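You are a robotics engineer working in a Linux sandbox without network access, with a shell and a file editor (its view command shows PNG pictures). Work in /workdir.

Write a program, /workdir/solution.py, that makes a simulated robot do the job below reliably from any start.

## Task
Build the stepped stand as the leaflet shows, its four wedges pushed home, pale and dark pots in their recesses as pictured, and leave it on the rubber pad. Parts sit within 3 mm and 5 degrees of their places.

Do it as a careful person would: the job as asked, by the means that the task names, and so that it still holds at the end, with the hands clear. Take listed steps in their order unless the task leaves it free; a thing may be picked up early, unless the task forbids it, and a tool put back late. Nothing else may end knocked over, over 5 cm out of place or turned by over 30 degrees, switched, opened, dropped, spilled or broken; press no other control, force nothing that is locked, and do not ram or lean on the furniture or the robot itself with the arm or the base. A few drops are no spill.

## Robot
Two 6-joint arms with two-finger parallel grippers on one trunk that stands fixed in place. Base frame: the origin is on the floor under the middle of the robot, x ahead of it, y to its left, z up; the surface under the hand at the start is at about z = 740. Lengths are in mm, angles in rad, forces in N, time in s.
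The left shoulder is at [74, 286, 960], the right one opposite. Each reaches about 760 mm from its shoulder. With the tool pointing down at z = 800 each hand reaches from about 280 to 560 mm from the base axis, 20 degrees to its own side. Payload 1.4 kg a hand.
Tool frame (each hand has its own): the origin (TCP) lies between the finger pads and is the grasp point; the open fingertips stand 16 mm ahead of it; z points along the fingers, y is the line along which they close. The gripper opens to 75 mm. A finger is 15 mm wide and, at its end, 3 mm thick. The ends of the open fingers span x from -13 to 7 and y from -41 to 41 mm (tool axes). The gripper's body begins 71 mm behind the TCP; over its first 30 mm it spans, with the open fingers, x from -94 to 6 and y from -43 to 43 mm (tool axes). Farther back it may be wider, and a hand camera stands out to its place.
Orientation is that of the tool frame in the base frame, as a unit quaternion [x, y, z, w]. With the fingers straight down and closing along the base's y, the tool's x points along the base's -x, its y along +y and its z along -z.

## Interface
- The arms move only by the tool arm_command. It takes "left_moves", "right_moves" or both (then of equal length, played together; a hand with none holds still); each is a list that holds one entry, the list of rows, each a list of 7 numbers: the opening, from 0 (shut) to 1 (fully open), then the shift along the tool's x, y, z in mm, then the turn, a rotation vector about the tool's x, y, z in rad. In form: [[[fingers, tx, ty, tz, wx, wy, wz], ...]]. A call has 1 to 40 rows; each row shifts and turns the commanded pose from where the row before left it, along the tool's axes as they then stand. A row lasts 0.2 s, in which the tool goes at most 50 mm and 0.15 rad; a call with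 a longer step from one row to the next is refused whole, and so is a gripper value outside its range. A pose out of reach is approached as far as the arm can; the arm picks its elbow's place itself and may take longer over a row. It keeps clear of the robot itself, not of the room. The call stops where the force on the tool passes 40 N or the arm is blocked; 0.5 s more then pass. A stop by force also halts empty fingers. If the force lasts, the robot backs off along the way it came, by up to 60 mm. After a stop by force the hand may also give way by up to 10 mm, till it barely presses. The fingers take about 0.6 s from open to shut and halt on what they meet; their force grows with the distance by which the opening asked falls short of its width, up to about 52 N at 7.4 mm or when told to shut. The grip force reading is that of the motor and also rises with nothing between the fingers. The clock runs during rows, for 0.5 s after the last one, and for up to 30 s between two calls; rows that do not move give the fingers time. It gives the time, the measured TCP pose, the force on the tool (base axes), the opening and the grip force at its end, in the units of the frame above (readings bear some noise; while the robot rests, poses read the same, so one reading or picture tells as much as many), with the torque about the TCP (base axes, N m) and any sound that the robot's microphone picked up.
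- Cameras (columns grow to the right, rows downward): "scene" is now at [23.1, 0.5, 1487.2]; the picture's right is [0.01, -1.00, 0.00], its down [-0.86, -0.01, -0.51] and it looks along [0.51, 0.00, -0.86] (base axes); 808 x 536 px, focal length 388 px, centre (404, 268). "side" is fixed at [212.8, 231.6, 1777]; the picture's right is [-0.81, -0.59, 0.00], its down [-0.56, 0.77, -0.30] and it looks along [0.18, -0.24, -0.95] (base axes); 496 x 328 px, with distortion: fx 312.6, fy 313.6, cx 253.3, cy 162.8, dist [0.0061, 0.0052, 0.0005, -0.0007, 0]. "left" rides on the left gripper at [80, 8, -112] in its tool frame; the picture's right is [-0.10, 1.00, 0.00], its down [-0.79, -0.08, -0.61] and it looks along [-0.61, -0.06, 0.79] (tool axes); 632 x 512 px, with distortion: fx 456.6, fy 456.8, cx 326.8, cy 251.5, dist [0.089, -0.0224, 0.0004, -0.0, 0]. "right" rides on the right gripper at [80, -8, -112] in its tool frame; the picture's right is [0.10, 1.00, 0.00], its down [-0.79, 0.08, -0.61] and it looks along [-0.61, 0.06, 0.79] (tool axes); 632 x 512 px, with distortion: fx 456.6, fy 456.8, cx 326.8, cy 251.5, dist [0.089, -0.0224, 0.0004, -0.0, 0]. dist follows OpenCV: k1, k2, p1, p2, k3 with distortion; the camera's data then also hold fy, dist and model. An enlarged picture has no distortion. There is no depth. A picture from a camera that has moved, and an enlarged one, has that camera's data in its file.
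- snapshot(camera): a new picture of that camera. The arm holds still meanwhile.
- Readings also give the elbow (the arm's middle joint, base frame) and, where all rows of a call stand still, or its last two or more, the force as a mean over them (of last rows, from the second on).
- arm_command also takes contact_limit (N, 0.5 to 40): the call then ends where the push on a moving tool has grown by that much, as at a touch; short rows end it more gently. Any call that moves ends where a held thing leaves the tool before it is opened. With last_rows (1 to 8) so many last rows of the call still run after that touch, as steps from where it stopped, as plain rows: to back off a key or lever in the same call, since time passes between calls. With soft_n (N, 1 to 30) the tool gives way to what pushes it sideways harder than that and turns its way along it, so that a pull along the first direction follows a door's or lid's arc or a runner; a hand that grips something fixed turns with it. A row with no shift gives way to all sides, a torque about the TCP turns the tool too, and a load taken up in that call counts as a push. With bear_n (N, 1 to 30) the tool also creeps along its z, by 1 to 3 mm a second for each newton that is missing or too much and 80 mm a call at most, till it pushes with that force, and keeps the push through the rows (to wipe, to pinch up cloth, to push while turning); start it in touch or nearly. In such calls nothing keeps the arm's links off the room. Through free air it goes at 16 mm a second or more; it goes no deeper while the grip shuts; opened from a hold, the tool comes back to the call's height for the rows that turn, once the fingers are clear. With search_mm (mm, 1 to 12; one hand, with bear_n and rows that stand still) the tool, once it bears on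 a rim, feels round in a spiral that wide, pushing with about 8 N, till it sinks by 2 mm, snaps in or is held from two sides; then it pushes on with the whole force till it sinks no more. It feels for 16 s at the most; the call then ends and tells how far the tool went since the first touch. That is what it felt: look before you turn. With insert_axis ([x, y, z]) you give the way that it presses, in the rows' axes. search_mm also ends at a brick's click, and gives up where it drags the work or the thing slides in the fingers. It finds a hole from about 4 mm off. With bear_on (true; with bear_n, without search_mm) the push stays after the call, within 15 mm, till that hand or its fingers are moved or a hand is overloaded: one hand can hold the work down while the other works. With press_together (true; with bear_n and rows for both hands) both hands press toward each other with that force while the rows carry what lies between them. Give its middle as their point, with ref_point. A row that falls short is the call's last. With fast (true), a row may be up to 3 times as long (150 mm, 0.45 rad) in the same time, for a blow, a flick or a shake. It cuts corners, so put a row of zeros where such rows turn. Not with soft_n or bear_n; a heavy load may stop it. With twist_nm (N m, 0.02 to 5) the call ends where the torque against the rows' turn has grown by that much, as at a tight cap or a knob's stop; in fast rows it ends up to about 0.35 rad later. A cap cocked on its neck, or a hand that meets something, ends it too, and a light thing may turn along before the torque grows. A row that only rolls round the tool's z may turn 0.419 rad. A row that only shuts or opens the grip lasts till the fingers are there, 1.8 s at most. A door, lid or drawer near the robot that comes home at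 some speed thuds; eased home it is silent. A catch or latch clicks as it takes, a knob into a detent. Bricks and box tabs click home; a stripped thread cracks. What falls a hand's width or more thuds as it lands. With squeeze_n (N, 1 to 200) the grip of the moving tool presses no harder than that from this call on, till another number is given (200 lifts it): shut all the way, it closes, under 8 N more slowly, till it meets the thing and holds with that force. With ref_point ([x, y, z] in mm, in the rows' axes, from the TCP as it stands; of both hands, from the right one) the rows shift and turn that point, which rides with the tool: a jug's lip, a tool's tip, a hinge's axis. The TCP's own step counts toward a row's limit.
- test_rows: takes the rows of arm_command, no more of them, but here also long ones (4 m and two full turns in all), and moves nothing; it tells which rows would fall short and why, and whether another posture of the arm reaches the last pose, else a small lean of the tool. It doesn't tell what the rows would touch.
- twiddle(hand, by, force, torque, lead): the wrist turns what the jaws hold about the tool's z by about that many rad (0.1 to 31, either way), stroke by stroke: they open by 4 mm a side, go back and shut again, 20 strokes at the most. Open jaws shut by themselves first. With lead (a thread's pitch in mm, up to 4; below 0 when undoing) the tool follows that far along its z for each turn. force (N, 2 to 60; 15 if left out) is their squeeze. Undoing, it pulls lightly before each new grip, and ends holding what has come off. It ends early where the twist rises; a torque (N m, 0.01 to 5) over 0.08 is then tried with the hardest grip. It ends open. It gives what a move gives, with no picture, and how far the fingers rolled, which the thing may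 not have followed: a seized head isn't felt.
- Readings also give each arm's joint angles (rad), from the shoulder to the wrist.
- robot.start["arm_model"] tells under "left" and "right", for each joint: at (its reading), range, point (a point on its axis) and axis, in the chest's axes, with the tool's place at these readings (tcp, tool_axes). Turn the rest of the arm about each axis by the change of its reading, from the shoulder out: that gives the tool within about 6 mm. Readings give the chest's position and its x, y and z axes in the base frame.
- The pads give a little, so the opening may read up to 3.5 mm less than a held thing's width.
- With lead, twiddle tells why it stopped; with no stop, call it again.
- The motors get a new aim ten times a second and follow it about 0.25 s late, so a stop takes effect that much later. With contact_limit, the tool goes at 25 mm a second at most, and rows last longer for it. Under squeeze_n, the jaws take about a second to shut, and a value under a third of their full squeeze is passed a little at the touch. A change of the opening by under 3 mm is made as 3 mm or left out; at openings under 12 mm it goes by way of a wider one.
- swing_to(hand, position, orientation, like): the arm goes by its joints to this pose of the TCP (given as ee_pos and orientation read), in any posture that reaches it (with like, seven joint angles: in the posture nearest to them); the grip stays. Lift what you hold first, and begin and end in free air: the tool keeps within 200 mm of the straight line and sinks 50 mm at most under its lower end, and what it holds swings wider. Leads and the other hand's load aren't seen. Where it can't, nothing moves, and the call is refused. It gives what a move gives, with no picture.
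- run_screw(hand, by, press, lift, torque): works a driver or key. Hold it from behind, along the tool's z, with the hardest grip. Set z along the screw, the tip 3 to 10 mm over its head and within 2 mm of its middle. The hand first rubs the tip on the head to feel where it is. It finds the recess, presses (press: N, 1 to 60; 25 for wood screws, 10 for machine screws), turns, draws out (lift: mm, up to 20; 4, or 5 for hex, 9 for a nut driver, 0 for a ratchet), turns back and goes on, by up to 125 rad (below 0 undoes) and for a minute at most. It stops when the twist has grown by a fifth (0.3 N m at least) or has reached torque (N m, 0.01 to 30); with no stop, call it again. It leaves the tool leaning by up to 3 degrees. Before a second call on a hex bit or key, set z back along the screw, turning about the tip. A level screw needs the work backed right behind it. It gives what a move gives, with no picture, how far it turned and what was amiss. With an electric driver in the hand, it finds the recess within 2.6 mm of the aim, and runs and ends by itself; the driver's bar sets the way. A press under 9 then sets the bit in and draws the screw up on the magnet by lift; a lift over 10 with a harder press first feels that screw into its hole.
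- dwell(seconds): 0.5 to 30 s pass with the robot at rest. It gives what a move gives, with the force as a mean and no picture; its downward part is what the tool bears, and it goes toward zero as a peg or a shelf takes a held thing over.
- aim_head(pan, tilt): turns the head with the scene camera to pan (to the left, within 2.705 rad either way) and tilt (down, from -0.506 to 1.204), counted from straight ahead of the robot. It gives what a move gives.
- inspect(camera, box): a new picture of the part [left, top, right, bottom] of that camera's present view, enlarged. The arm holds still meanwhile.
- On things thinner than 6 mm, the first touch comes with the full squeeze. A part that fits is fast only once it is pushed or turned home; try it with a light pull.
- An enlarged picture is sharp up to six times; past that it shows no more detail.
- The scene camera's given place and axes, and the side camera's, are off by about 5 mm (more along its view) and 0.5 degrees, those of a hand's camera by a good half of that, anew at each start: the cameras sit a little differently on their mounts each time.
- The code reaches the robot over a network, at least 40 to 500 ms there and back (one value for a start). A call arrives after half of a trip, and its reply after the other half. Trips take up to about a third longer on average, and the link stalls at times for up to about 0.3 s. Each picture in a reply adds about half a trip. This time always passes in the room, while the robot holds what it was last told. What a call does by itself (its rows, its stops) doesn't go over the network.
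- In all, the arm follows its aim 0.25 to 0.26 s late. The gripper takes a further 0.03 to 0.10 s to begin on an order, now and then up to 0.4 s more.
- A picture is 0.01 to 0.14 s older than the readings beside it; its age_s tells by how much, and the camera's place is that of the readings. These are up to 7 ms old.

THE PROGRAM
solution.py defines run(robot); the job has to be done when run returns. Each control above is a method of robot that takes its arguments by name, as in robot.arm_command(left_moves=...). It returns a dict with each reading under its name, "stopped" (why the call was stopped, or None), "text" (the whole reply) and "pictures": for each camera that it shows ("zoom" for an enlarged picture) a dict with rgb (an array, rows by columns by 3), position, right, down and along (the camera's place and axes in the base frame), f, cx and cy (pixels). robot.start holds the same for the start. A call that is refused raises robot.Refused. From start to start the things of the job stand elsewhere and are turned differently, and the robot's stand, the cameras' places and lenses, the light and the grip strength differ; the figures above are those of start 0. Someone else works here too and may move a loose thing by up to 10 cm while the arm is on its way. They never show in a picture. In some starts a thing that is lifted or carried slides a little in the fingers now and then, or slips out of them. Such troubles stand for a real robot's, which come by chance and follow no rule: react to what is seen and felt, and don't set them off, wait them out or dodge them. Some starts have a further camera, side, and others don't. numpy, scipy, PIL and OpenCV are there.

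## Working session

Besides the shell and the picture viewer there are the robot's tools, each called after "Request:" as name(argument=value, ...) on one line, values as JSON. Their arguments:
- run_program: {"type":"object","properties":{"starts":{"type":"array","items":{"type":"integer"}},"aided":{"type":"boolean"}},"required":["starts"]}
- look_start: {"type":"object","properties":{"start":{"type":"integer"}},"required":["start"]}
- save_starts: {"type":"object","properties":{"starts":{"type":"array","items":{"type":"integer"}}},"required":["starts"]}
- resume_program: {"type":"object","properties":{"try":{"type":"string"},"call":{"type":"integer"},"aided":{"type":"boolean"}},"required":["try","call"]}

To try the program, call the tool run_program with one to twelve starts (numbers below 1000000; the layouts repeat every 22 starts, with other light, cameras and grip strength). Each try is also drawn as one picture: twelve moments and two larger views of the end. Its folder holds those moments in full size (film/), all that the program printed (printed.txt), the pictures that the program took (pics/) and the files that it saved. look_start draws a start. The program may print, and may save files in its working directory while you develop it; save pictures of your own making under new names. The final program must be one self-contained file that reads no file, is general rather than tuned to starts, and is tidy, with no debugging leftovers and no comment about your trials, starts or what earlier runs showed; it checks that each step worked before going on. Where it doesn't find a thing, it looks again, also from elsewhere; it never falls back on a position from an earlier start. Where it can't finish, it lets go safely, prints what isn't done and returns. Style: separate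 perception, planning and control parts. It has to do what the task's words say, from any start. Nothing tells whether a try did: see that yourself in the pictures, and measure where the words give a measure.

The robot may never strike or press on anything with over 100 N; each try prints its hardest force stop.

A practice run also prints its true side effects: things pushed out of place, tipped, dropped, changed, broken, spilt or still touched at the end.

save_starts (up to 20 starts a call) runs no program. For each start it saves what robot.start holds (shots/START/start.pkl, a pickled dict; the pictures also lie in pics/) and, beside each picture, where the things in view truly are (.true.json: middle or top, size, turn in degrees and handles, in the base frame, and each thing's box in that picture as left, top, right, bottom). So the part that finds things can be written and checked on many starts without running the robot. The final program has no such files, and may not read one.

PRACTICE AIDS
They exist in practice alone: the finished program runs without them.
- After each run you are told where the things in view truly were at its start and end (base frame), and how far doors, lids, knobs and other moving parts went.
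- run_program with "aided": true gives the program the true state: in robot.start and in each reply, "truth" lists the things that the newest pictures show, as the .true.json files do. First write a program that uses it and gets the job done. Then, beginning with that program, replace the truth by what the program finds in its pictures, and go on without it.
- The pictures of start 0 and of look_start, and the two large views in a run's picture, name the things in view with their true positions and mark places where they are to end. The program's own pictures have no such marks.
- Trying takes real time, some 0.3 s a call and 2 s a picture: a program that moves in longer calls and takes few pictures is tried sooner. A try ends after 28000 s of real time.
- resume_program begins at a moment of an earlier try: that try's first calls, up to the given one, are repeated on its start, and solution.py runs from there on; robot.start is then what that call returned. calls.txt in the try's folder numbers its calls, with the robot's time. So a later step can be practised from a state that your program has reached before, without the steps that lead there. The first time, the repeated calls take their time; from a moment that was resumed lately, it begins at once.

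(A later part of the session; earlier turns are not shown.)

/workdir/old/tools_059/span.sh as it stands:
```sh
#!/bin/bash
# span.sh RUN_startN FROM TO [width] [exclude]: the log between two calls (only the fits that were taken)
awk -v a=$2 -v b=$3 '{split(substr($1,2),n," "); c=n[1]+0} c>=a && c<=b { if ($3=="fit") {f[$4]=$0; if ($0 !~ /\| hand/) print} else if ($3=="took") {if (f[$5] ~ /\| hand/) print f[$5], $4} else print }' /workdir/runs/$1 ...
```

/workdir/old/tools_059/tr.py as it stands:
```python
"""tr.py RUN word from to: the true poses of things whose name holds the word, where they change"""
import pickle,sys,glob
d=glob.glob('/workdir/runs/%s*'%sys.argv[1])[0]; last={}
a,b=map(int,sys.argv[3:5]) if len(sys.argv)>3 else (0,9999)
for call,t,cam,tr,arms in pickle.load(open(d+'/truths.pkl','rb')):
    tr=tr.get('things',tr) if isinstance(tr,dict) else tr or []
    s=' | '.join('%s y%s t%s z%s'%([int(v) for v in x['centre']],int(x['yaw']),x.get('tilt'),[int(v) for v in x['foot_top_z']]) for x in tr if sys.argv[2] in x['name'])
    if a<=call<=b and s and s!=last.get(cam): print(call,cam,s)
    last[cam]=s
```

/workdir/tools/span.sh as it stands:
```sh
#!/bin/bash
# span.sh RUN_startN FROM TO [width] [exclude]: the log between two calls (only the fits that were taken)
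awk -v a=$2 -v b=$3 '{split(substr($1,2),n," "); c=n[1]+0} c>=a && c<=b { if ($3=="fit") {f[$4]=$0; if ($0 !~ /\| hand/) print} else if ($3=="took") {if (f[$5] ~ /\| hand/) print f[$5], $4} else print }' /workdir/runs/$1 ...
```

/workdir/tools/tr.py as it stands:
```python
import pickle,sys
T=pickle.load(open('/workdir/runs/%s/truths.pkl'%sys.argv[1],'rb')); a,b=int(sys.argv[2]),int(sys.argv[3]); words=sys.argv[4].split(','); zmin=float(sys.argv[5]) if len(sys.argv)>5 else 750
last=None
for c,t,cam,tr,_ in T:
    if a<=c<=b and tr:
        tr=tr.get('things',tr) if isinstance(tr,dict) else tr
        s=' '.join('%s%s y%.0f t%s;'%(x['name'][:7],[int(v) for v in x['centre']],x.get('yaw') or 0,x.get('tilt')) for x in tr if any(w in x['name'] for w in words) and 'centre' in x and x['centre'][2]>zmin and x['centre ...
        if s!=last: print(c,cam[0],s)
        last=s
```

```bash
cd /workdir; tools/span.sh 067_start120 874 940 200 | head -90; cat src/i_scout.py
```

```text
[874] fit 475 801/0.79 480/0.76 | hand 0/0.00 d[-0.2 -0.5 0.6] [0.2 -0.3 0.2]; pot 185/0.54 d[-0.3 0.4 -0.2] [0.1 0 -0.2]; stand 1028/0.78 d[-0.2 -0.2 0 ] [0 -0 -0.2] calm
[874] left pot True 4.72 [-0.3 0.4 -0.2] [0.1 0 -0.2] 
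[874] > attempt 
[874] STATE pot 0 -1 step 20
[874] > pot 
[874] route [[290.0, -397.0, 1015.0]] 0.0s
[875] r 18 at [287.5 -395.9 1014.9] miss [2.5 -0.9 0.1] F [-0.8 1.1 0.1] o 63.50
[875] > watch
[876] fit 477 278/0.91 | stand 278/0.91 d[-0 -0.1 0 ] [-0 0 -0]; board 146/0.90 d[-0.2 0 0 ] [-0.1 0 -0.1]; board 79/0.93 d[-0.2 -0 0 ] [0.2 0 0 ]; stretcher 27/0.90 d[0.4 -0.2 0.1] [-0 -0.5 0.1]
[876] fit 478 278/0.91 | stand 278/0.91 d[-0 0 0] [-0 0 0]; board 146/0.90 d[-0 0 0] [0 0 -0]; board 79/0.93 d[-0 0 0] [0 0 0]; stretcher 27/0.90 d[0 0 0] [-0 -0 0]
[876] watch [404.8 -66.1 744 ] [-0 -0 1] [-0.2 -85.9 0 ] [-0.1 0 -0.1] 0.90 [-0.2 86 0 ] [0.2 0 0 ] 0.93
[876] fit 479 735/0.93 | shelf 188/0.95 d[-0.4 -0.1 0 ] [-0 -0.2 -0.1]; shelf 194/0.93 d[0.2 0.1 0 ] [-0 0.2 0.1]; shelf 200/0.94 d[-0.6 -0.1 0 ] [-0 -0 0.3]; sign 153/0.91 d[0.5 -0.3 -0 ] [0 -0.3 -0.
[876] > review 
[877] fit 480 172/0.91 | pot 172/0.91 d[0 0 -0] [0 0 0.2]
[877] fit 481 166/0.93 | pot 166/0.93 d[0.1 -0 -0 ] [0 -0 -0.1]
[877] fit 482 186/0.92 | pot 186/0.92 d[-0 0.1 0 ] [-0 0 -0.2]
[877] fit 483 192/0.89 | pot 192/0.89 d[-0 -0 -0] [-0 0 0.7]
[877] fit 484 175/0.92 | pot 175/0.92 d[0.2 0 -0 ] [-0 0 -0.5]
[877] > fetch right 
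[877] > easiest right 
[877] chose (array([2 , 20.6, 39 ]), 'lean 40', 'merit -24.9') 0.3s
[877] chose (array([2 , 20.6, 39 ]), 'lean 40', 'merit -28.5') 0.6s
[877] chose (array([2 , 20.6, 39 ]), 'lean 35', 'merit -20.2') 0.3s
[877] chose (array([2 , 20.6, 39 ]), 'lean 35', 'merit -20.2') 0.3s
[877] > take right pot 
[877] route [[689.0, -299.0, 841.0]] 2.8s
[878] r 20 at [683.1 -299.6 836.5] miss [5.7 0.2 4.7] F [-5.4 0.3 -0.7] o 19.20
[879] r 3 at [690.9 -298.3 842.4] miss [-2.1 -1.1 -1.2] F [1.9 -0.3 0.4] o 19.20
[880] fit 486 134/0.82 | hand 0/0.00 d[2.6 1.8 0.2] [-0.2 -0 0.2]; pot 134/0.82 d[6.7 -5.6 0 ] [-0 0 0.2] WIDE
[881] r 5 at [700.3 -298.7 819.6] miss [-2.9 -0.7 -7.4] F [-2.1 0.7 -0.7] o 19.20
[882] r 3 at [697.4 -298.8 812.3] miss [0 -0.6 -0.2] F [1.3 0.1 0.4] o 19.20
[883] fit 487 144/0.80 | hand 0/0.00 d[1 1.3 -0.2] [0 -0.1 -0 ]; pot 144/0.80 d[1.8 -3.3 0 ] [0 0 -0.1] calm
[884] r 4 at [700.5 -298.9 801 ] miss [0.4 -1.9 -2.3] F [-15 2.1 -0.6] o 19.20
[885] r 3 at [692.4 -302.1 784.1] miss [8.5 1.3 14.5] F [-9.2 1.5 -0.7] o 19.20
[886] r 3 at [699.7 -300.8 792.6] miss [1.2 -0 6.1] F [-6.8 0 -0.2] o 19.20
[887] r 3 at [707.9 -301.7 815.4] miss [-7 0.9 -16.7] F [-7 1.2 -0.5] o 19.20
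[888] r 5 at [708.8 -302.2 809.3] miss [-7.9 1.4 -13.1] F [4.8 -0.5 2.3] o 19.20
[889] r 3 at [706.1 -300.9 808 ] miss [-5.2 0.1 -11.8] F [3.1 -0.7 4.4] o 19.20
[890] r 3 at [706 -300.3 807 ] miss [-5.1 -0.5 -10.8] F [-4.1 -0.4 2.7] o 19.20
[891] r 3 at [705.7 -298.9 806.4] miss [-4.8 -1.9 -10.2] F [-3.4 0.2 3.5] o 19.20
[892] r 1 at [705.7 -299 805.6] miss [-4.8 -1.8 -9.4] F [-3.6 0.4 4.9] o 0.00
[893] r 5 at [693.9 -297.7 818.1] miss [8.6 -3.2 11.3] F [-8.1 0.6 -1.3] o 0.00
[894] fit 489 129/0.34 | hand 129/0.34 d[0 0 0] [0 0 0]; pot 129/0.34 d[-1.5 -1 -0.9] [0.2 -1 -0.3] calm
[896] fit 491 128/0.34 294/0.64 | hand 252/0.34 d[-2.9 -1.2 0.8] [0 -0.1 0 ]; pot 252/0.34 d[-1.3 -1.1 -0.9] [0.1 -1.2 -0.5] calm
[896] TROUBLE the pot can't be made out in the hand
[896] > recover 
[897] l 2 at [300 399.8 998.9] miss [0.5 0.3 0.7] F [-1.5 0.3 -0.9] o 22.00
[898] l 3 at [299.7 399.5 998 ] miss [0.3 0.3 0.9] F [0 1.1 -0.7] o 22.00
[899] r 2 at [689.3 -297.5 812.5] miss [4.6 -0.2 5.5] F [5.8 -0.1 0.8] o 0.00
[900] r 4 at [686 -297.4 818.8] miss [3.3 -0.1 3.7] F [-1.4 -0.2 -1.6] o 0.00
[900] > watch
[901] fit 493 278/0.91 | stand 278/0.91 d[0 -0 0] [-0 0 0]; board 146/0.90 d[-0.2 0.1 0 ] [-0 0 -0.1]; board 79/0.93 d[-0.2 -0 0 ] [0.1 0 -0 ]; stretcher 27/0.91 d[0.4 -0.2 0.1] [-0 -0.2 0.1]
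[901] fit 494 278/0.91 | stand 278/0.91 d[-0 -0 0] [-0 0 0]; board 146/0.89 d[-0 -0 0] [-0 0 -0]; board 79/0.92 d[-0 0 0] [0 0 0]; stretcher 27/0.91 d[0 -0 0] [-0 -0 0]
[901] watch [404.8 -66.1 744 ] [-0 -0 1.1] [-0.2 -85.9 0 ] [-0 0 -0.1] 0.89 [-0.2 86 0 ] [0.2 0 -0 ] 0.92
[901] fit 495 734/0.93 | shelf 187/0.95 d[-0.5 -0.2 0 ] [-0 -0.2 -0.1]; shelf 193/0.93 d[0.2 0.1 0 ] [-0 0.2 0.1]; shelf 200/0.94 d[-0.6 -0.1 -0 ] [-0 -0 0.3]; sign 154/0.91 d[0.5 -0.3 -0 ] [0 -0.3 -0
[901] found None
[901] > stand_up pot
[901] > stand_up pot
[901] > stand_up pot
[901] > stand_up pot


# ---------------------------------------------------------------- finding the kit, and what has gone astray

WORK_AREA = (-175, -450), (420, 460)


class Scout:
    """Looks for things, from as many places as it takes."""

    def __init__(self, hands, frame):
        self.hands, self.frame = hands, frame
        self.rig, self.world, self.eyes = hands.rig, hands.world, hands.eyes

    def outlooks(self, low, high):
        """Views of a rectangle of the table: the scene camera's, then, while a free hand goes from place to place over
        it, the scene camera's again and that hand's."""
        hands, eyes = self.hands, self.eyes
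        yield eyes.tiles(low, high)
        for y, x in itertools.product(*(np.linspace(a, b, 2 * math.ceil((b - a) / 330) + 1)[1::2]
                                        for a, b in zip(low[::-1], high[::-1]))):
            arm = self.rig.left if y > 0 else self.rig.right
            poses = [hand_pose((np.clip(x - back, 240, 440), y, 1010), X, lean)
                     for back, lean in ((60, -15), (140, 0), (220, 10))]
            poses = [T for T in poses if not arm.held and hands.planner(arm).ease([T])]
            if poses:
                hands.travel(arm, poses[0])
                yield eyes.tiles(low, high)
                if eyes.look(arm):
                    yield [eyes.hand_view(arm)]

    def seek(self, low, high, search):
        """Searches a rectangle from more and more places until the search, given the views, tells of success."""
        found = any(search(views) for views in self.outlooks(low, high))
        self.hands.make_way()
        return found

    def start_up(self):
        """Takes the arms out of sight, finds the pad and sets up the hands' cameras."""
        eyes, world = self.eyes, self.world
        for arm, y in ((self.rig.left, 400), (self.rig.right, -360)):
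            above = [shifted(arm.tool.T, Z * up) for up in (50, 25, 0)]
            arm.glide([next((T for T in above if arm.slack(T) > 0.06), above[-1])])
            arm.swing(hand_pose((300, y, 1015), X, 15))
        for y in (-50, 60, -160):
            eyes.face((380, y))
            pads = eyes.search([eyes.wide], (150, -350), (650, 250), "pad", PAD, pose(Z * PAD_Z), range(-20, 21), least=0.5)
            if pads:
                break
        else:
            raise Trouble("the pad is not to be seen")
        world.set_pad(pads[0].T)
        for arm in self.rig.arms:
            pictures = []
            arm.glide([hand_pose((400, 330 if arm.sign > 0 else world.pad.T[1, 3] - 300, 1050), X, 62)])
            for opening in (75, 41, 14):
                arm.set_fingers(opening)
                pictures.append((self.rig.picture(arm.side), arm.opening))
            eyes.calibrate_hand(arm, pictures)
            arm.glide([self.hands.rest_pose(arm)])
        eyes.face(world.pad.T[:2, 3])
        eyes.calibrate_head([eyes.wide, eyes.scene_view(corners_of([world.pad]))])

    def survey(self):
        """Finds the kit on the table."""
        eyes, world = self.eyes, self.world
        low, high = self.world.around(*WORK_AREA)
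        kit = (("board", BOARD, 2, pose(Z * (TABLE_Z + 5)), range(-12, 13, 2), 0.4),
               ("shelf", SHELF, 3, *resting_poses(SHELF)[0], 0.65),
               ("stretcher", STRETCHER, 2, *resting_poses(STRETCHER)[0], 0.65),
               ("pot", POT, 6, *resting_poses(POT)[0], 0.65))

        def search(views):
            first = not world.parts
            for name, shape, count, rest, turns, least in kit:
                world.parts += eyes.search(views, low, high, name, shape, rest, turns, count - len(world.of(shape)), least)
            if first:
                eyes.calibrate_head(views)
            if len(world.of(BOARD)) == 2 and not world.of(RACK):
                self.frame.boards = sorted(world.of(BOARD), key=lambda b: -b.T[1, 3])
                rack = Body("rack", RACK, shifted(between(*(b.T for b in self.frame.boards), 0.5), -5 * Z), doubt=ON_TABLE)
                world.fixtures.append(rack)
                eyes.fit(views, [rack, *self.frame.boards], [rack, *self.frame.boards]).keep()
            if not world.of(SIGN):
                self.find_sign(views)
            if not world.of(LEAFLET):
                world.fixtures += eyes.search(views, *self.world.around((150, -300), (400, 300)), "leaflet", LEAFLET,
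                                              pose(Z * TABLE_Z), range(-20, 21), least=0.4)
            return world.of(SIGN) and all(len(world.of(shape)) == count for _, shape, count, *_ in kit)

        if not self.seek(low, high, search):
            raise Trouble("not all of the kit is to be seen")
        self.frame.base.T = world.site()

    def find_sign(self, views):
        """The sign is as green as the table; its holder's front rib shows where it stands."""
        for rib in self.eyes.search(views, *self.world.around((130, -250), (340, 250)), "rib", SIGN_RIB, pose(Z * TABLE_Z),
                                    range(-20, 21, 2), 3, least=0.4):
            holder = Body("sign holder", SIGN_HOLDER, rib.T, doubt=ON_TABLE)
            sign = Body("sign", SIGN, pose(Z * 5), holder, spread((0.4, 6, 0.05), (0.05, 1, 0.3)))
            fit = self.eyes.fit(views, [holder, sign], [holder, sign])
            if self.eyes.confirms(fit, sign, 0.65):
                fit.keep()
                sign.attach(None)
                self.world.fixtures.append(holder)
                self.world.parts.append(sign)
                return

    def warm_up(self):
        """Lets each hand see the table from a few sides, which tells its arm's errors."""
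        pad = self.world.pad
        for arm, looks in ((self.rig.left, (((-20, 220, 130), X, 10), ((20, 200, 110), -Y, 25))),
                           (self.rig.right, (((0, -130, 250), X, 15), ((0, -80, 200), X, 30)))):
            for point, front, lean in looks:
                self.hands.travel(arm, hand_pose(pad.at(point), front, lean))
                self.eyes.look(arm)
            if arm is self.rig.left:
                self.hands.park(arm)

    def find_wedges(self):
        eyes, world = self.eyes, self.world
        low, high = self.world.around((-170, -450), (380, -120))
        self.review(POT)

        def search(views):
            for holder in eyes.search(views, low, high, "wedge holder", WEDGE_HOLDER, pose(Z * TABLE_Z), range(-12, 13, 2)):
                wedges = [Body("wedge", WEDGE, holder.T @ pose((0, y, 5)), doubt=spread((1, 0.5, 0.05), 1))
                          for y in (51, 17, -17, -51)]
                fit = eyes.fit(views, [holder, *wedges], wedges)
                if sum(eyes.confirms(fit, wedge) for wedge in wedges) >= 2:
                    fit.keep()
                    world.fixtures.append(holder)
                    world.parts += wedges
                    return True

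        if not self.seek(low, high, search):
            raise Trouble("the wedges are not to be seen")

    def review(self, *shapes):
        """Makes sure that loose parts of some kinds have stayed where they were."""
        parts = [b for b in self.world.loose(*shapes) if not b.parent]
        if parts:
            view = self.eyes.scene_view(corners_of(parts))
            for part in parts:
                if self.eyes.misses(view, part):
                    raise Lost(part)

    def sightings(self, part, views, low, high):
        """Where some views show the like of a part: in a rectangle of the table or, a wedge, on or in a stretcher."""
        eyes, beds = self.eyes, [self.world.pad] + self.world.flat_parts()
        for rest, turns in resting_poses(part.shape):
            yield from eyes.search(views, low, high, part.name, part.shape, rest, turns, least=0.7, beds=beds)
        for bearer in self.frame.stretchers * (part.shape is WEDGE):
            for side in (1, -1):
                body = Body(part.name, WEDGE, wedge_joints(bearer, side)[1].path(13), doubt=spread((1.5, 1, 4), (1, 3, 1)))
                if all(overlap(body, other) < 0 for other in self.world.of(WEDGE)):
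                    fit = eyes.fit(views, [body], [body])
                    if eyes.confirms(fit, body, 0.6, 25) and eyes.dark_red(views, body):
                        body.attach(self.frame.base)
                        yield body
            corners = corners_of([bearer])[:, :2]
            low, high = corners.min(0) - 25, corners.max(0) + 25
            for rest, turns in resting_poses(WEDGE, bearer.at(Z * STRETCHER.high[2])[2]):
                for body in eyes.search(views, low, high, part.name, WEDGE, rest, turns, least=0.75):
                    if (np.abs(apply(inv(bearer.T), body.at(WEDGE.middle))[:2]) < (18, BOARD_Y - 6)).all():
                        yield body

    def find(self, part):
        """Searches for a part where it was, round there, then all over the table; tells whether it was found."""
        eyes, world = self.eyes, self.world
        part.doubt, part.surprise = resting_doubt(part.shape, part.T), along(spread((4, 12, 0.1), (0.1, 0.1, 4)), part.T)
        if eyes.check([part], least=0.65):
            return True

        def search(views):
            bodies = list(self.sightings(part, views, low, high))
            if bodies:
                body = max(bodies, key=lambda body: eyes.fit(views, [body], [body]).support()[1])
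                part.parent, part.local, part.doubt = body.parent, body.local, body.doubt
            return bool(bodies)

        world.parts.remove(part)
        table, reach = self.world.around(*WORK_AREA), 130 + part.shape.high.max()
        low, high = np.clip([part.T[:2, 3] - reach, part.T[:2, 3] + reach], *table)
        try:
            if not self.seek(low, high, search):
                low, high = table
                return self.seek(low, high, search)
            return True
        finally:
            world.parts.append(part)


# ---------------------------------------------------------------- getting hold of parts

class Porter:
    """Brings a part into a hand the way it is needed, by a detour where it lies awkwardly."""

    def __init__(self, hands, frame, scout):
        self.hands, self.frame, self.scout = hands, frame, scout
        self.rig, self.world = hands.rig, hands.world

    def fetch(self, arm, parts, grasps, later, ignore=(), doubt=ON_TABLE):
        """Picks up one of some like parts with a grasp that suits its later poses; where there is no such grasp, first
        moves the part to where there is."""
        hands = self.hands
        if arm.held:
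            return arm.held
        part = self.easiest(arm, [part for part in parts if part.parent] or parts, grasps, later, ignore)
        flat = part.shape in (STRETCHER, SHELF)
        for _ in range(5 * flat):
            if self.spannable(part.T, arm, part, grasps, later) or not self.shift(arm, part, grasps, later):
                break
            if arm is self.rig.right:
                hands.make_way()
        for _ in range(3):
            grasp = part is not self.rig.right.held and hands.choose(arm, part, grasps, later, ignore)
            if grasp:
                hands.take(arm, part, grasp, doubt)
                hands.lift(arm, 25)
                return part
            if not flat:
                self.pass_on(arm, part, grasps, later, ignore, doubt)
        raise Trouble("the %s can't be taken" % part.name)

    def spannable(self, T, arm, part, grasps, later, ignore=()):
        """The grasp for a flat part at a pose, unless that is at the very end of the reach."""
        return self.choose_at(T, arm, part, grasps, later, ignore, least=AMPLE_SLACK)

    def shift(self, arm, part, *needs):
        """Rakes a flat part nearer, or drags a shelf away from the trunk, to where a hand can span it; without the room
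        for that, rakes the parts before it closer together. Tells whether it moved anything."""
        ways = itertools.product([*range(-200, -10, 10), *range(20, 80, 10)], (0, 25, 70, 120))
        for way, aside in sorted(ways, key=lambda way: abs(way[0]) + 2 * way[1]):
            extra = X * math.copysign(12, way)
            if self.slide(part, extra + (way, aside, 0), lambda T: self.spannable(T @ pose(-extra), arm, part, *needs)):
                return True
        before = [other for other in self.world.loose(STRETCHER, SHELF) if other.T[0, 3] < part.T[0, 3]]
        return self.spannable(shifted(part.T, -60 * X), arm, part, *needs, [self.world.pad, *before]) \
            and any(self.slide(other, X * way, lambda T: self.room_at(other, T, 8))
                    for other in sorted(before, key=lambda b: -b.T[0, 3]) for way in range(-45, -10, 5))

    def slide(self, part, way, suits):
        """The left hand slides a flat part over the table, if the way is free and its end suits; tells if it did."""
        arm, part.T = self.rig.left, part.T if part.T[0, 0] > 0 else part.T @ part.shape.symmetries[1]
        goal = part.T @ pose(way)
        means = presses(part.shape) + (rakes(part.shape) * int(way[1] == 0) if way[0] < 0 else rim_grasps(part.shape))
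        free = (way[0] > 0 or goal[0, 3] > self.world.pad.at(PAD.low)[0]) and self.room_at(part, goal, 4) \
            and all(self.room_at(part, part.T @ pose(share * way), 1) for share in (0.25, 0.5, 0.75))
        grasp = free and suits(goal) and self.hands.choose(arm, part, means, [shifted(goal, 3 * Z)], turnable=False)
        if grasp:
            self.hands.slide(arm, part, grasp, goal)
        return bool(grasp)

    def room_at(self, part, T, room):
        others = [b for b in self.world.things() + self.world.fences[:1] if b is not part and b.shape is not TABLE]
        return Obstacles(others).clearance([(part.shape, T, 0)], room) >= room

    def easiest(self, arm, parts, grasps, later, ignore):
        """Of like parts, the one that is best taken next."""
        def rank(part):
            grasp = self.hands.choose(arm, part, grasps, later, ignore)
            if grasp:
                return grasp.merit
            return -60 if self.hands.choose(arm, part, grasps, (), ignore) else -100 - part.T[0, 3]

        return max(parts, key=rank) if len(parts) > 1 else parts[0]

    def free_places(self, part, side=-1):
        """Where there is room on the table at one side of the pad, the nearest place first."""
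        places = [self.world.pad.T @ pose((x, side * y, TABLE_Z - PAD_Z))
                  for x in range(-100, 240, 30) for y in range(190, 400, 30)]
        places = [T for T in places if self.room_at(part, T, 22)]
        return sorted(places, key=lambda T: np.linalg.norm(T[:3, 3] - part.T[:3, 3]))

    def spots(self, part, taker):
        """Where a part may be set down for a new grip."""
        if part.shape is not WEDGE:
            return self.free_places(part)
        spots = [self.frame.stretchers[index].T @ pose((0, y, 6), rot(Z * math.radians(turn)))
                 for index, y, turn in ((1, 0, 0), (0, 0, 90), (0, 40, -30), (0, 0, 0))]
        return spots[taker is self.rig.right:]

    def choose_at(self, spot, arm, part, *needs, **options):
        """The grasp that a hand would choose if a part were at a spot."""
        holder, start, part.parent, part.local = part.parent, part.local, None, spot
        grasp = self.hands.choose(arm, part, *needs, **options)
        part.parent, part.local = holder, start
        return grasp

    def nearer_arms(self, part):
        return self.rig.arms[::1 if part.T[1, 3] > self.world.pad.T[1, 3] + 60 else -1]

    def pass_on(self, taker, part, grasps, later, ignore, doubt):
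        """Sets a part down where a hand can take it the way it is needed."""
        hands = self.hands
        giver = self.rig.right if self.rig.right.held else self.nearer_arms(part)[0]
        self.hands.make_way()
        for spot in self.spots(part, taker):
            second = self.choose_at(spot, taker, part, grasps, later, ignore)
            if second and giver.held:
                first = hands.planner(giver, ignore).ease([hands.tool_for(giver, T) for T in above(spot)])
            else:
                first = second and hands.choose(giver, part, wedge_grasps() if part.shape is WEDGE else grasps,
                                                above(spot), ignore)
            if first:
                break
        else:
            raise Trouble("the %s can't be brought to its place" % part.name)
        if not giver.held:
            hands.take(giver, part, first, doubt)
            hands.lift(giver, 25)
        hands.set_down(giver, spot)
        hands.park(giver)
        if not self.scout.find(part):
            raise Lost(part)

    def ways_up(self, part):
        """Each hand, grasp, spot and last tip for standing a fallen part up; then those for laying it where that can be
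        done. A pot rights itself from its foot's edge."""
        grasps, usual = fallen_grasps(part.shape), pot_grasps() if part.shape is POT else wedge_grasps()
        turns = [pose(R=rot(Z * k * math.pi / 6)) for k in range(12)]
        tips = [np.eye(4)] + [turned(np.eye(4), Y * math.radians(25), X * 17)] * (part.shape is POT)
        bearers = self.world.of(RACK) + self.frame.stretchers if part.shape is WEDGE else []
        tops = [b.T @ pose(Z * b.shape.high[2]) for b in bearers]
        side = max(lying(part.shape), key=lambda T: np.abs(T[2, :3]) @ np.abs(part.T[2, :3]))

        def stands(start, means, place):
            for tip, turn in itertools.product(tips, turns):
                grasp = self.choose_at(start, arm, part, means, above(place @ turn @ tip))
                if grasp and self.choose_at(place @ turn, arm, part, usual):
                    return grasp, place @ turn, tip

        for at_once, arm in itertools.product((True, False), self.nearer_arms(part)):
            means = [grasp for grasp in grasps if self.hands.choose(arm, part, [grasp])]
            for place in (tops[1:] + self.free_places(part, arm.sign)[::2] + tops[:1]) * bool(means):
                if at_once:
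                    way = stands(part.T, means, place)
                    if way:
                        yield arm, self.hands.choose(arm, part, [way[0]], above(way[1] @ way[2])), *way[1:]
                    continue
                for spot in (place @ turn @ side for turn in turns[3:10]):
                    grasp = self.hands.choose(arm, part, means, above(spot))
                    if grasp and stands(spot, grasps, place):
                        yield arm, grasp, spot

    def stand_up(self, part):
        for _ in range(3):
            way = fallen(part.T) and next(self.ways_up(part), None)
            if not way:
                break
            arm, grasp, *spot = way
            self.hands.take(arm, part, grasp, resting_doubt(part.shape, part.T))
            self.hands.lift(arm, 25)
            self.hands.set_down(arm, *spot)
            self.hands.park(arm)
        if fallen(part.T):
            raise Trouble("the %s can't be stood up" % part.name)
```

```bash
cd /workdir; python3 tools/tr.py 067_start120 870 910 pot | cut -c1-220 | head -30; tools/span.sh 067_start120 901 936 170 | grep -v "stand_up" | head -50; ls runs/067_start120/ | grep -E "^f4(8[5-9]|9)" | head -30
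```

```text
873 r pale li[327,-31,835] y91 t0; dark li[307,-465,768] y-101 t0; dark li[702,-420,768] y166 t0; pale li[395,-427,768] y-107 t0;
[901] fit 493 278/0.91 | stand 278/0.91 d[0 -0 0] [-0 0 0]; board 146/0.90 d[-0.2 0.1 0 ] [-0 0 -0.1]; board 79/0.93 d[-0.2 -0 0 ] [0.1 0 -0 ]; stretcher 27/0.91 d[0.4 -0
[901] fit 494 278/0.91 | stand 278/0.91 d[-0 -0 0] [-0 0 0]; board 146/0.89 d[-0 -0 0] [-0 0 -0]; board 79/0.92 d[-0 0 0] [0 0 0]; stretcher 27/0.91 d[0 -0 0] [-0 -0 0]
[901] watch [404.8 -66.1 744 ] [-0 -0 1.1] [-0.2 -85.9 0 ] [-0 0 -0.1] 0.89 [-0.2 86 0 ] [0.2 0 -0 ] 0.92
[901] fit 495 734/0.93 | shelf 187/0.95 d[-0.5 -0.2 0 ] [-0 -0.2 -0.1]; shelf 193/0.93 d[0.2 0.1 0 ] [-0 0.2 0.1]; shelf 200/0.94 d[-0.6 -0.1 -0 ] [-0 -0 0.3]; sign 154/0
[901] found None
[901] > pot 
[901] > watch
[902] fit 496 278/0.91 | stand 278/0.91 d[0 0 0] [-0 0 -0]; board 145/0.91 d[-0.2 0.1 0 ] [-0 0 -0.1]; board 80/0.92 d[-0.2 -0 0 ] [0.2 -0 0 ]; stretcher 27/0.91 d[0.4 -0
[902] fit 497 278/0.91 | stand 278/0.91 d[-0 0 0] [-0 0 0]; board 145/0.91 d[-0 0 0] [0 0 -0]; board 80/0.92 d[-0 0 0] [0 -0 0]; stretcher 27/0.91 d[0 -0 0] [-0 -0 0]
[902] watch [404.8 -66.1 744 ] [-0 -0 1] [-0.2 -85.9 0 ] [-0 0 -0.1] 0.91 [-0.2 86 0 ] [0.2 -0 0 ] 0.92
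[902] fit 498 734/0.93 | shelf 188/0.95 d[-0.5 -0.2 0 ] [-0 -0.2 -0 ]; shelf 191/0.94 d[0.1 0.1 0 ] [-0 0.2 0.1]; shelf 200/0.94 d[-0.7 -0.2 -0 ] [-0 -0 0.3]; sign 155/0.
[902] > review 
[903] fit 499 169/0.41 | pot 169/0.41 d[0.1 0 0 ] [0 0 -0]
[903] TROUBLE the pot went astray [486.2 -373.3 740 ] [0 -0 -22.1] 
[903] > recover 
[904] l 2 at [299.7 399.4 996.9] miss [-0.1 0 1 ] F [0 0.2 0.7] o 22.00
[905] l 3 at [299.7 399.5 996 ] miss [-0 -0 0.9] F [0.2 0.4 0.3] o 22.00
[906] r 2 at [682.7 -297.2 813.5] miss [3.4 -0.2 5.5] F [5.1 -1.6 -0.9] o 0.00
[907] r 4 at [679.4 -296.8 823.5] miss [3.3 -0.3 0 ] F [-5.1 0.8 0 ] o 0.00
[907] > watch
[908] fit 500 278/0.91 | stand 278/0.91 d[-0 -0 0] [-0 0 0]; board 146/0.90 d[-0.2 0.1 0 ] [-0.1 0 -0.1]; board 79/0.92 d[-0.2 -0 0 ] [0.2 -0 0 ]; stretcher 27/0.91 d[0.4
[908] fit 501 278/0.91 | stand 278/0.91 d[-0 0 0] [-0 0 0]; board 146/0.90 d[-0 -0 0] [-0 0 -0]; board 79/0.92 d[-0 0 0] [0 0 0]; stretcher 27/0.91 d[0 -0 0] [-0 -0 0]
[908] watch [404.8 -66.1 744 ] [-0 -0 1] [-0.2 -85.9 0 ] [-0.1 0 -0.1] 0.90 [-0.2 86 0 ] [0.2 0 0 ] 0.92
[908] fit 502 734/0.93 | shelf 186/0.95 d[-0.4 -0.1 0 ] [-0 -0.2 -0 ]; shelf 194/0.93 d[0.2 0.1 0 ] [-0 0.2 0.1]; shelf 200/0.94 d[-0.6 -0.1 -0 ] [-0 -0 0.3]; sign 154/0.
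[908] > find pot
[909] fit 503 199/0.44 | pot 199/0.44 d[0.2 0.1 0 ] [0 0 0]
[909] fit 504 199/0.45 | pot 199/0.45 d[0.1 0.2 0 ] [0.1 0 0 ]
[909] > seek 
[909] > outlooks 
[911] > sightings pot 
[911] fit 505 116/0.17 181/0.17 | pot 297/0.17 d[2.9 -4.8 0 ] [0 0 -1.8]
[911] fit 506 0/0.00 161/0.19 | pot 161/0.19 d[0.2 2.8 -0 ] [-0 -0 1.8]
[911] fit 507 0/0.00 53/0.13 | pot 53/0.13 d[1.6 -1.1 0 ] [-0 0 1.2]
[911] fit 508 107/0.12 178/0.21 | pot 285/0.17 d[0.1 -1.1 -0 ] [0 0 -1.1]
[911] fit 509 194/0.14 195/0.13 | pot 389/0.13 d[4.4 -0.7 0 ] [-0 0 2.5]
[911] fit 510 122/0.20 124/0.18 | pot 246/0.19 d[0.3 -0.8 0.7] [1.2 -0.9 -2.4]
[911] fit 511 96/0.18 94/0.14 | pot 190/0.16 d[0.7 -0.7 5.6] [2.7 -0.7 -1.2]
[911] fit 512 93/0.15 85/0.17 | pot 178/0.16 d[0.4 -2 1.5] [-0.3 0.3 -0.1]
[911] fit 513 95/0.34 95/0.29 | pot 190/0.31 d[-0.5 4.6 -7.1] [2.1 -0.7 -0.7]
[911] > seek 
[911] > outlooks 
[917] > sightings pot 
[917] fit 514 0/0.00 0/0.00 0/0.00 | pot 0/0.00 d[0 0 0] [0 0 0]
[917] fit 515 0/0.00 0/0.00 0/0.00 | pot 110/0.17 d[1.9 -3 0 ] [0 -0 -1.7]
[917] fit 516 0/0.00 0/0.00 0/0.00 | pot 0/0.00 d[0 0 0] [0 0 0]
[917] fit 517 0/0.00 0/0.00 0/0.00 | pot 0/0.00 d[0 0 0] [0 0 0]
[917] fit 518 0/0.00 0/0.00 0/0.00 | pot 0/0.00 d[0 0 0] [0 0 0]
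[917] fit 519 0/0.00 0/0.00 0/0.00 | pot 0/0.00 d[0 0 0] [0 0 0]
[917] fit 520 0/0.00 0/0.00 0/0.00 | pot 0/0.00 d[0 0 0] [0 0 0]
[917] fit 521 0/0.00 5/0.61 0/0.00 | pot 5/0.61 d[-0.3 0.7 -2.8] [-0.8 -0.1 0.1]
f485_0.jpg
f486_0.jpg
f487_0.jpg
f488_0.jpg
f489_0.jpg
f490_0.jpg
f491_0.jpg
f491_1.jpg
f492_0.jpg
f492_1.jpg
f493_0.jpg
f494_0.jpg
f495_0.jpg
f496_0.jpg
f497_0.jpg
f498_0.jpg
f499_0.jpg
```

```bash
cd /workdir; cat src/i_hands.py
```

```text
# ---------------------------------------------------------------- control: taking, carrying and letting go

HOVER = 45.0


class Hands:
    """Moves of the arms that are planned round the room and checked by the cameras."""

    def __init__(self, rig, world, eyes):
        self.rig, self.world, self.eyes = rig, world, eyes

    def planner(self, arm, ignore=(), opening=None):
        return Planner(arm, self.world, [a for a in self.rig.arms if a is not arm], ignore, opening)

    def travel(self, arm, T, ignore=()):
        route = self.planner(arm, ignore).route(T)
        arm.lead = 0.5 * arm.lead
        arm.glide(route, 0.8 if arm.held else 1.0)
        arm.settle(T, 4.0)

    def carry(self, arm, place, measure):
        """Takes the held part to the pose that place() gives, and measures it before it sinks in among other things."""
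        self.travel(arm, self.planner(arm).clear_above(self.tool_for(arm, place())))
        measure()
        if np.linalg.norm(gap(arm.held.T, place())[0]) > 8:
            arm.move(self.tool_for(arm, place()), 4.0)
            measure()

    def withdraw(self, arm):
        """Stops pressing and rises clear."""
        arm.relax()
        if arm.held:
            arm.bear()
        arm.glide([self.planner(arm).clear_above(arm.tool.T)], 0.4)

    def rest_pose(self, arm):
        if arm.sign > 0:
            return hand_pose((300, 400, 1000), X, 15)
        return hand_pose((290, self.world.pad.T[1, 3] - 350, 1015), X, 15)

    def park(self, arm):
        if np.linalg.norm(gap(arm.tool.T, self.rest_pose(arm))[0]) > 30:
            self.travel(arm, self.rest_pose(arm))

    def make_way(self):
        """Takes the free hands out of the scene camera's sight."""
        for arm in self.rig.arms:
            if not arm.held:
                self.park(arm)

    def choose(self, arm, part, grasps, later=(), ignore=(), turnable=True, least=LEAST_SLACK):
        """The best grasp that can be taken where the part is and kept at its later poses, or None. A part that looks
        the same from several sides is renamed to suit."""
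        now, then = self.planner(arm, ignore), self.planner(arm, [part, *ignore])
        best, top, start = None, -np.inf, part.T
        for grasp in sorted(grasps, key=lambda g: -g.merit):
            if grasp.merit + Planner.EASY <= top:
                break
            now.opening = then.opening = grasp.opening
            kept = None
            for symmetry in part.shape.symmetries[:None if turnable else 1]:
                ease = now.ease([shifted(start @ symmetry @ grasp.T, Z * up) for up in (3, HOVER)], least)
                if ease > 0 and grasp.merit + ease > top:
                    kept = then.ease([T @ grasp.closed for T in later]) if kept is None else kept
                    if kept > 0 and grasp.merit + min(ease, kept) > top:
                        best, top, part.T = grasp, grasp.merit + min(ease, kept), start @ symmetry
        return best

    def sight(self, arm, part, hidden=False):
        """Measures a part with the hand's camera, where the fingers may hide it, and makes sure that those about it have
        not been moved."""
        if not self.eyes.look(arm, [part], [] if hidden else [part], expect=[part]):
            raise Lost(part)
        for other in self.eyes.absent:
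            if self.eyes.misses(self.eyes.scene_view(corners_of([other])), other):
                raise Lost(other)

    def approach(self, arm, part, grasp, doubt):
        """Sets the open fingers to a grasp, finding the part again from close by."""
        arm.order = grasp.opening
        self.travel(arm, self.planner(arm).clear_above(shifted(part.T @ grasp.T, Z * HOVER)))
        part.doubt, part.surprise = doubt, 6 * doubt
        self.sight(arm, part, hidden=part.parent is not None)
        arm.move(shifted(part.T @ grasp.T, Z * 16), 1.5)
        part.doubt = part.doubt + 0.1 * doubt
        self.sight(arm, part, hidden=True)
        arm.move(shifted(part.T @ grasp.T, Z * 2.5), 1.5)
        arm.move(part.T @ grasp.T, 0.9, PINCH)

    def slide(self, arm, part, grasp, T):
        """Moves a flat part over the table to a pose: pinched, pressed from above or with the fingertips behind it."""
        self.approach(arm, part, grasp, ON_TABLE)
        behind, over = grasp.point[[0, 2]] > part.shape.high[[0, 2]]
        if over:
            arm.effort = -4 * Z, PINCH
        elif not behind:
            arm.set_fingers(0)
        arm.glide([shifted(T @ grasp.T, -8 * behind * T[:3, 0])], 0.25)
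        arm.effort = None
        arm.set_fingers(grasp.opening)
        arm.glide([T @ grasp.T, shifted(T @ grasp.T, Z * HOVER)], 0.5)
        part.T, part.doubt = T, 2 * ON_TABLE
        self.sight(arm, part)

    def take(self, arm, part, grasp, doubt=ON_TABLE):
        """Closes the fingers on a part."""
        self.approach(arm, part, grasp, doubt)
        arm.set_fingers(0)
        if not grasp.width - 4.5 < arm.opening < grasp.width + 3:
            arm.set_fingers(grasp.opening)
            arm.retreat(Z * HOVER)
            raise Trouble("the fingers have missed the %s" % part.name) if part.parent else Lost(part)
        arm.held, arm.grip_width, arm.grasp, arm.source = part, min(arm.opening, grasp.width), grasp, part.T
        part.attach(arm.tool)
        across = part.local[:3, :3] @ grasp.axis
        part.local = turned(part.local, np.cross(across, Y * np.sign(across[1])), PINCH)
        part.local = shifted(part.local, -Y * apply(part.local, grasp.point)[1])
        part.surprise = hinged(along(spread((4, 0.5, 4), (1.2, 6, 1.2)), part.local), apply(inv(part.local), PINCH))
        part.doubt = spread(0.4, 0.6) + 0.02 * part.surprise

    def seize(self, arm, part, grasps, doubt, later=(), ignore=()):
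        """Takes a part by the best of some grasps, just as it stands."""
        grasp = self.choose(arm, part, grasps, later, ignore, turnable=False)
        if not grasp:
            raise Trouble("the %s can't be taken" % part.name)
        self.take(arm, part, grasp, doubt)

    def lift(self, arm, height):
        arm.bear()
        arm.retreat(Z * height, 0.03, 0.4)
        self.measure(arm)

    def measure(self, arm, others=(), scene=None):
        """Finds the held part in the hand, and other bodies with it. A wedge is too thin for its size to tell its distance
        from the hand's camera; only the scene camera can."""
        part, usual, before = arm.held, arm.held.surprise, arm.held.local
        sight = unit(apply(before, part.shape.middle) - arm.camera.local[:3, 3])
        if part.shape is WEDGE and scene is not None:
            way = np.r_[sight @ before[:3, :3], 0, 0, 0]
            part.doubt = part.doubt + 2 * np.outer(way, way)
        tries = [(usual, 0.45, scene), (6 * usual, 0.25, corners_of([part]) if scene is None else scene)]
        if part.shape is WEDGE and scene is None:
            tries.insert(0, (0.01 * usual, 0.7, None))
        for part.surprise, faintest, points in tries:
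            fit = self.eyes.look(arm, [part, *others], [], points, [part], faintest)
            if fit:
                break
        part.surprise = usual
        if not fit:
            raise Trouble("the %s can't be made out in the hand" % part.name)
        moved = apply(part.local - before, part.shape.middle)
        ranged = any(self.eyes.confirms(fit, part, 0.6, 15, view) for view in fit.views[1:])
        if part.shape is WEDGE and not ranged and np.linalg.norm(moved) < 4.5:
            part.local = shifted(part.local, -(moved @ sight) * sight)

    def tool_for(self, arm, T):
        """The pose of the tool that gives the held part this pose."""
        return T @ inv(arm.held.local)

    def bring(self, arm, T, point=(0, 0, 0), within=0.8):
        """Takes the held part straight to a pose, most exactly at a point of it."""
        arm.move(self.tool_for(arm, T), within, apply(arm.held.local, point))

    def line_up(self, arm, joint, measure, offset):
        """Brings the held part to just before its opening, always the same way, so that the joints' friction repeats."""
        depths = -5, -5, -5, -3.8, -2.6, -1.6, -1.3, -1.3
        for again in range(6):
            poses = [self.tool_for(arm, shifted(joint.path(depth), offset)) for depth in depths]
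            arm.play(poses)
            arm.correct(poses[-1])
            measure()
            miss, allowed = joint.miss(arm.held) - offset, 1 + 0.15 * again
            self.note("line", miss, joint.depth(arm.held))
            if joint.tight and again and joint.depth(arm.held) < -4.5:
                arm.held.T = shifted(arm.held.T, -joint.depth(arm.held) * joint.way)
                raise Trouble("the %s has met the rim early" % arm.held.name)
            if (np.abs([miss @ joint.across, np.linalg.norm(miss)]) < 0.55 * allowed * np.array(joint.play)).all():
                return

    def drive(self, arm, joint, offset=0.0, vigour=1.0):
        """Slides the held part into its joint, pressing the harder the less it advances and keeping it from tilting."""
        part, force, twist = arm.held, 0.0, np.zeros(3)
        side = joint.aside * (joint.depth(part) < 0.75 * joint.home)
        for _ in range(30):
            before = joint.depth(part)
            aside = side * (force > 0) * min(1.5 * vigour ** 2 + 0.15 * force, 5)
            arm.effort = force * joint.way + aside, apply(part.local, joint.point)
            steps = (1, 2, 3, 4, 4) if force else (1.2, 2.4, 3.6, 4.8, 6, 6)
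            poses = [shifted(joint.path(min(before + step, joint.home + 1)), offset) for step in steps]
            bend = min(vigour, 1.5) * Arm.WRIST_GIVE * np.cross(arm.tool.T[:3, 2], force * joint.way)
            arm.play([self.tool_for(arm, turned(T, twist + bend, apply(T, joint.point))) for T in poses])
            depth = joint.depth(part)
            tilt = gap(part.T, joint.path(depth))[1] + bend
            twist = np.clip(0.8 * twist + 0.6 * tilt, -0.1, 0.1) * (force > 0)
            self.note("drive", force, depth, joint.miss(part), np.degrees(tilt), arm.force)
            if joint.tight and np.linalg.norm(joint.miss(part)) > 7 + 0.4 * force:
                arm.effort = None
                arm.play([arm.tool.T] * 2)
                raise Trouble("the %s has slid aside" % part.name)
            if depth < before + 2:
                most = vigour * joint.push[int(depth > 0.3 * joint.home)]
                if force >= most:
                    break
                force = min(most, force + max(3, force / 2))
        arm.effort = None
        arm.play([self.tool_for(arm, joint.path(joint.depth(part) - 0.3 * force))] * 4)

    def rock(self, arm, joint):
        """Rocks the held part sideways, more and more, under a light push, so that what rests on a rim slips in."""
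        part, rows = arm.held, np.arange(1, 41)
        ways = np.array([joint.across, np.cross(joint.way, joint.across)]) * np.c_[list(joint.rock)]
        circle = np.c_[np.cos(rows * math.pi / 7), np.sin(rows * math.pi / 7)]
        forces = 1.5 * joint.way + joint.lee + np.interp(rows, (0, 28, 36, 40), (0.3, 1, 1, 0))[:, None] * circle @ ways
        arm.play([self.tool_for(arm, joint.path(min(joint.depth(part) + 2, joint.home)))] * len(rows),
                 [(force, apply(part.local, joint.point)) for force in forces])
        self.note("rocked", joint.depth(part), joint.miss(part))

    def seat(self, arm, joint, measure, offset, vigour):
        """Drives the held part in and works it on from where it sticks, unless it gives way in the fingers; tells whether
        it is in its joint to stay."""
        part = arm.held
        self.drive(arm, joint, offset, vigour)
        measure()
        first = joint.depth(part)
        self.note("driven", first, TRUE(part.name))
        stages = ((1.45, -9), (1.9, min(-3, first - 1)), (2.4, first + 1)) if joint.tight else ((1.25, -9), (1.5, -9))
        for vigour, least in stages:
            if joint.reached(part) or joint.depth(part) < (least if joint.rock else joint.entered):
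                break
            if joint.rock and not (joint.tight and joint.holds(part)):
                self.rock(arm, joint)
            self.drive(arm, joint, 0, vigour)
            measure()
            self.note("driven again", joint.depth(part), joint.miss(part), TRUE(part.name))
        return joint.holds(part) and (not joint.rock or joint.reached(part, 0.7))

    def insert(self, arm, joint, measure):
        """Lines the held part up by sight and pushes it home; where it stays on the rim, tries again a little aside."""
        self.bring(arm, joint.path(-5), joint.point, 2.0)
        tries = (0, 1), (0, 1.2), (1, 1.2), (-1, 1.2), (2, 1.2), (-2, 1.2), (0, 1.5), (1, 1.5), (-1, 1.5)
        for side, vigour in tries[:joint.tries]:
            offset = 1.2 * side * joint.play[0] * joint.across + (vigour > 1) * joint.lee
            self.line_up(arm, joint, measure, offset)
            if self.seat(arm, joint, measure, offset, vigour):
                return
            if joint.depth(arm.held) > joint.entered:
                arm.retreat(-joint.way * (joint.depth(arm.held) + 4))
            self.bring(arm, joint.path(-6), joint.point, 2.5)
        raise Trouble("the %s does not go into its place" % arm.held.name)

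    def set_down(self, arm, T, tipped=np.eye(4)):
        """Sets the held part on a level surface, perhaps still tipped, and lets it settle between the fingers."""
        part, low = arm.held, T @ tipped
        self.carry(arm, lambda: shifted(low, Z * 14), lambda: self.measure(arm))
        self.bring(arm, shifted(low, Z * 4))
        self.measure(arm)
        self.bring(arm, shifted(low, Z * 3))
        arm.load = None
        arm.glide([self.tool_for(arm, shifted(low, -Z * 2))], 0.1)
        self.let_go(arm, gently=True)
        settled = part.T @ inv(tipped)
        part.T = pose((*settled[:2, 3], T[2, 3]), rot(Z * yaw_of(settled @ inv(T))) @ T[:3, :3])
        part.doubt = resting_doubt(part.shape, T)
        part.surprise = 3 * part.doubt
        self.sight(arm, part)

    def let_go(self, arm, parent=None, way=Z * HOVER, gently=False):
        part = arm.held
        arm.relax()
        part.attach(parent)
        arm.held, part.surprise = None, spread(2, 2)
        if gently:
            arm.set_fingers(arm.grasp.width + 5.5)
        arm.set_fingers(arm.grasp.opening)
        arm.retreat(way)

    def lay_aside(self, arm):
        """Frees a hand. What it holds aloft goes back to where it was taken or else down onto what is below."""
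        def height():
            return corners_of([arm.held])[:, 2].min() - TABLE_Z

        with contextlib.suppress(Trouble):
            if height() > 12:
                self.withdraw(arm)
                self.set_down(arm, arm.source)
        if arm.held:
            arm.sink(max(0, height() - 4))
            self.let_go(arm)

    def forget(self, arm):
        """Gives up a part that has left the hand; it has most likely dropped back into its place, or straight down."""
        part, arm.held = arm.held, None
        part.attach(None)
        arm.relax()
        arm.set_fingers(arm.grasp.opening)
        arm.retreat(Z * 20)
        if np.linalg.norm((part.T - arm.source)[:2, 3]) < 8:
            part.T = arm.source
        else:
            level = pose((*part.T[:2, 3], TABLE_Z - part.shape.low[2]), rot(Z * yaw_of(part.T)))
            part.T = bedded(part.shape, level, [self.world.pad])
```

```bash
cd /workdir; python3 - <<'E'
from PIL import Image
import glob
d='runs/067_start120/'
names=['f487_0','f489_0','f491_0','f491_1','f499_0','f503_0']
ims=[Image.open(d+n+'.jpg') for n in names]
W=520
ims=[i.resize((W,int(i.height*W/i.width))) for i in ims]
H=max(i.height for i in ims)
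s=Image.new('RGB',(W*3,H*2))
for k,i in enumerate(ims): s.paste(i,((k%3)*W,(k//3)*H))
s.save('/tmp/a.jpg',quality=88)
E
python3 tools/tr.py 067_start120 877 912 pot | cut -c1-330 | head -12
```

```text
877 s pale li[327,-31,835] y91 t0; dark li[307,-465,768] y-101 t0; dark li[702,-420,768] y166 t0; pale li[395,-427,768] y-107 t0;
```

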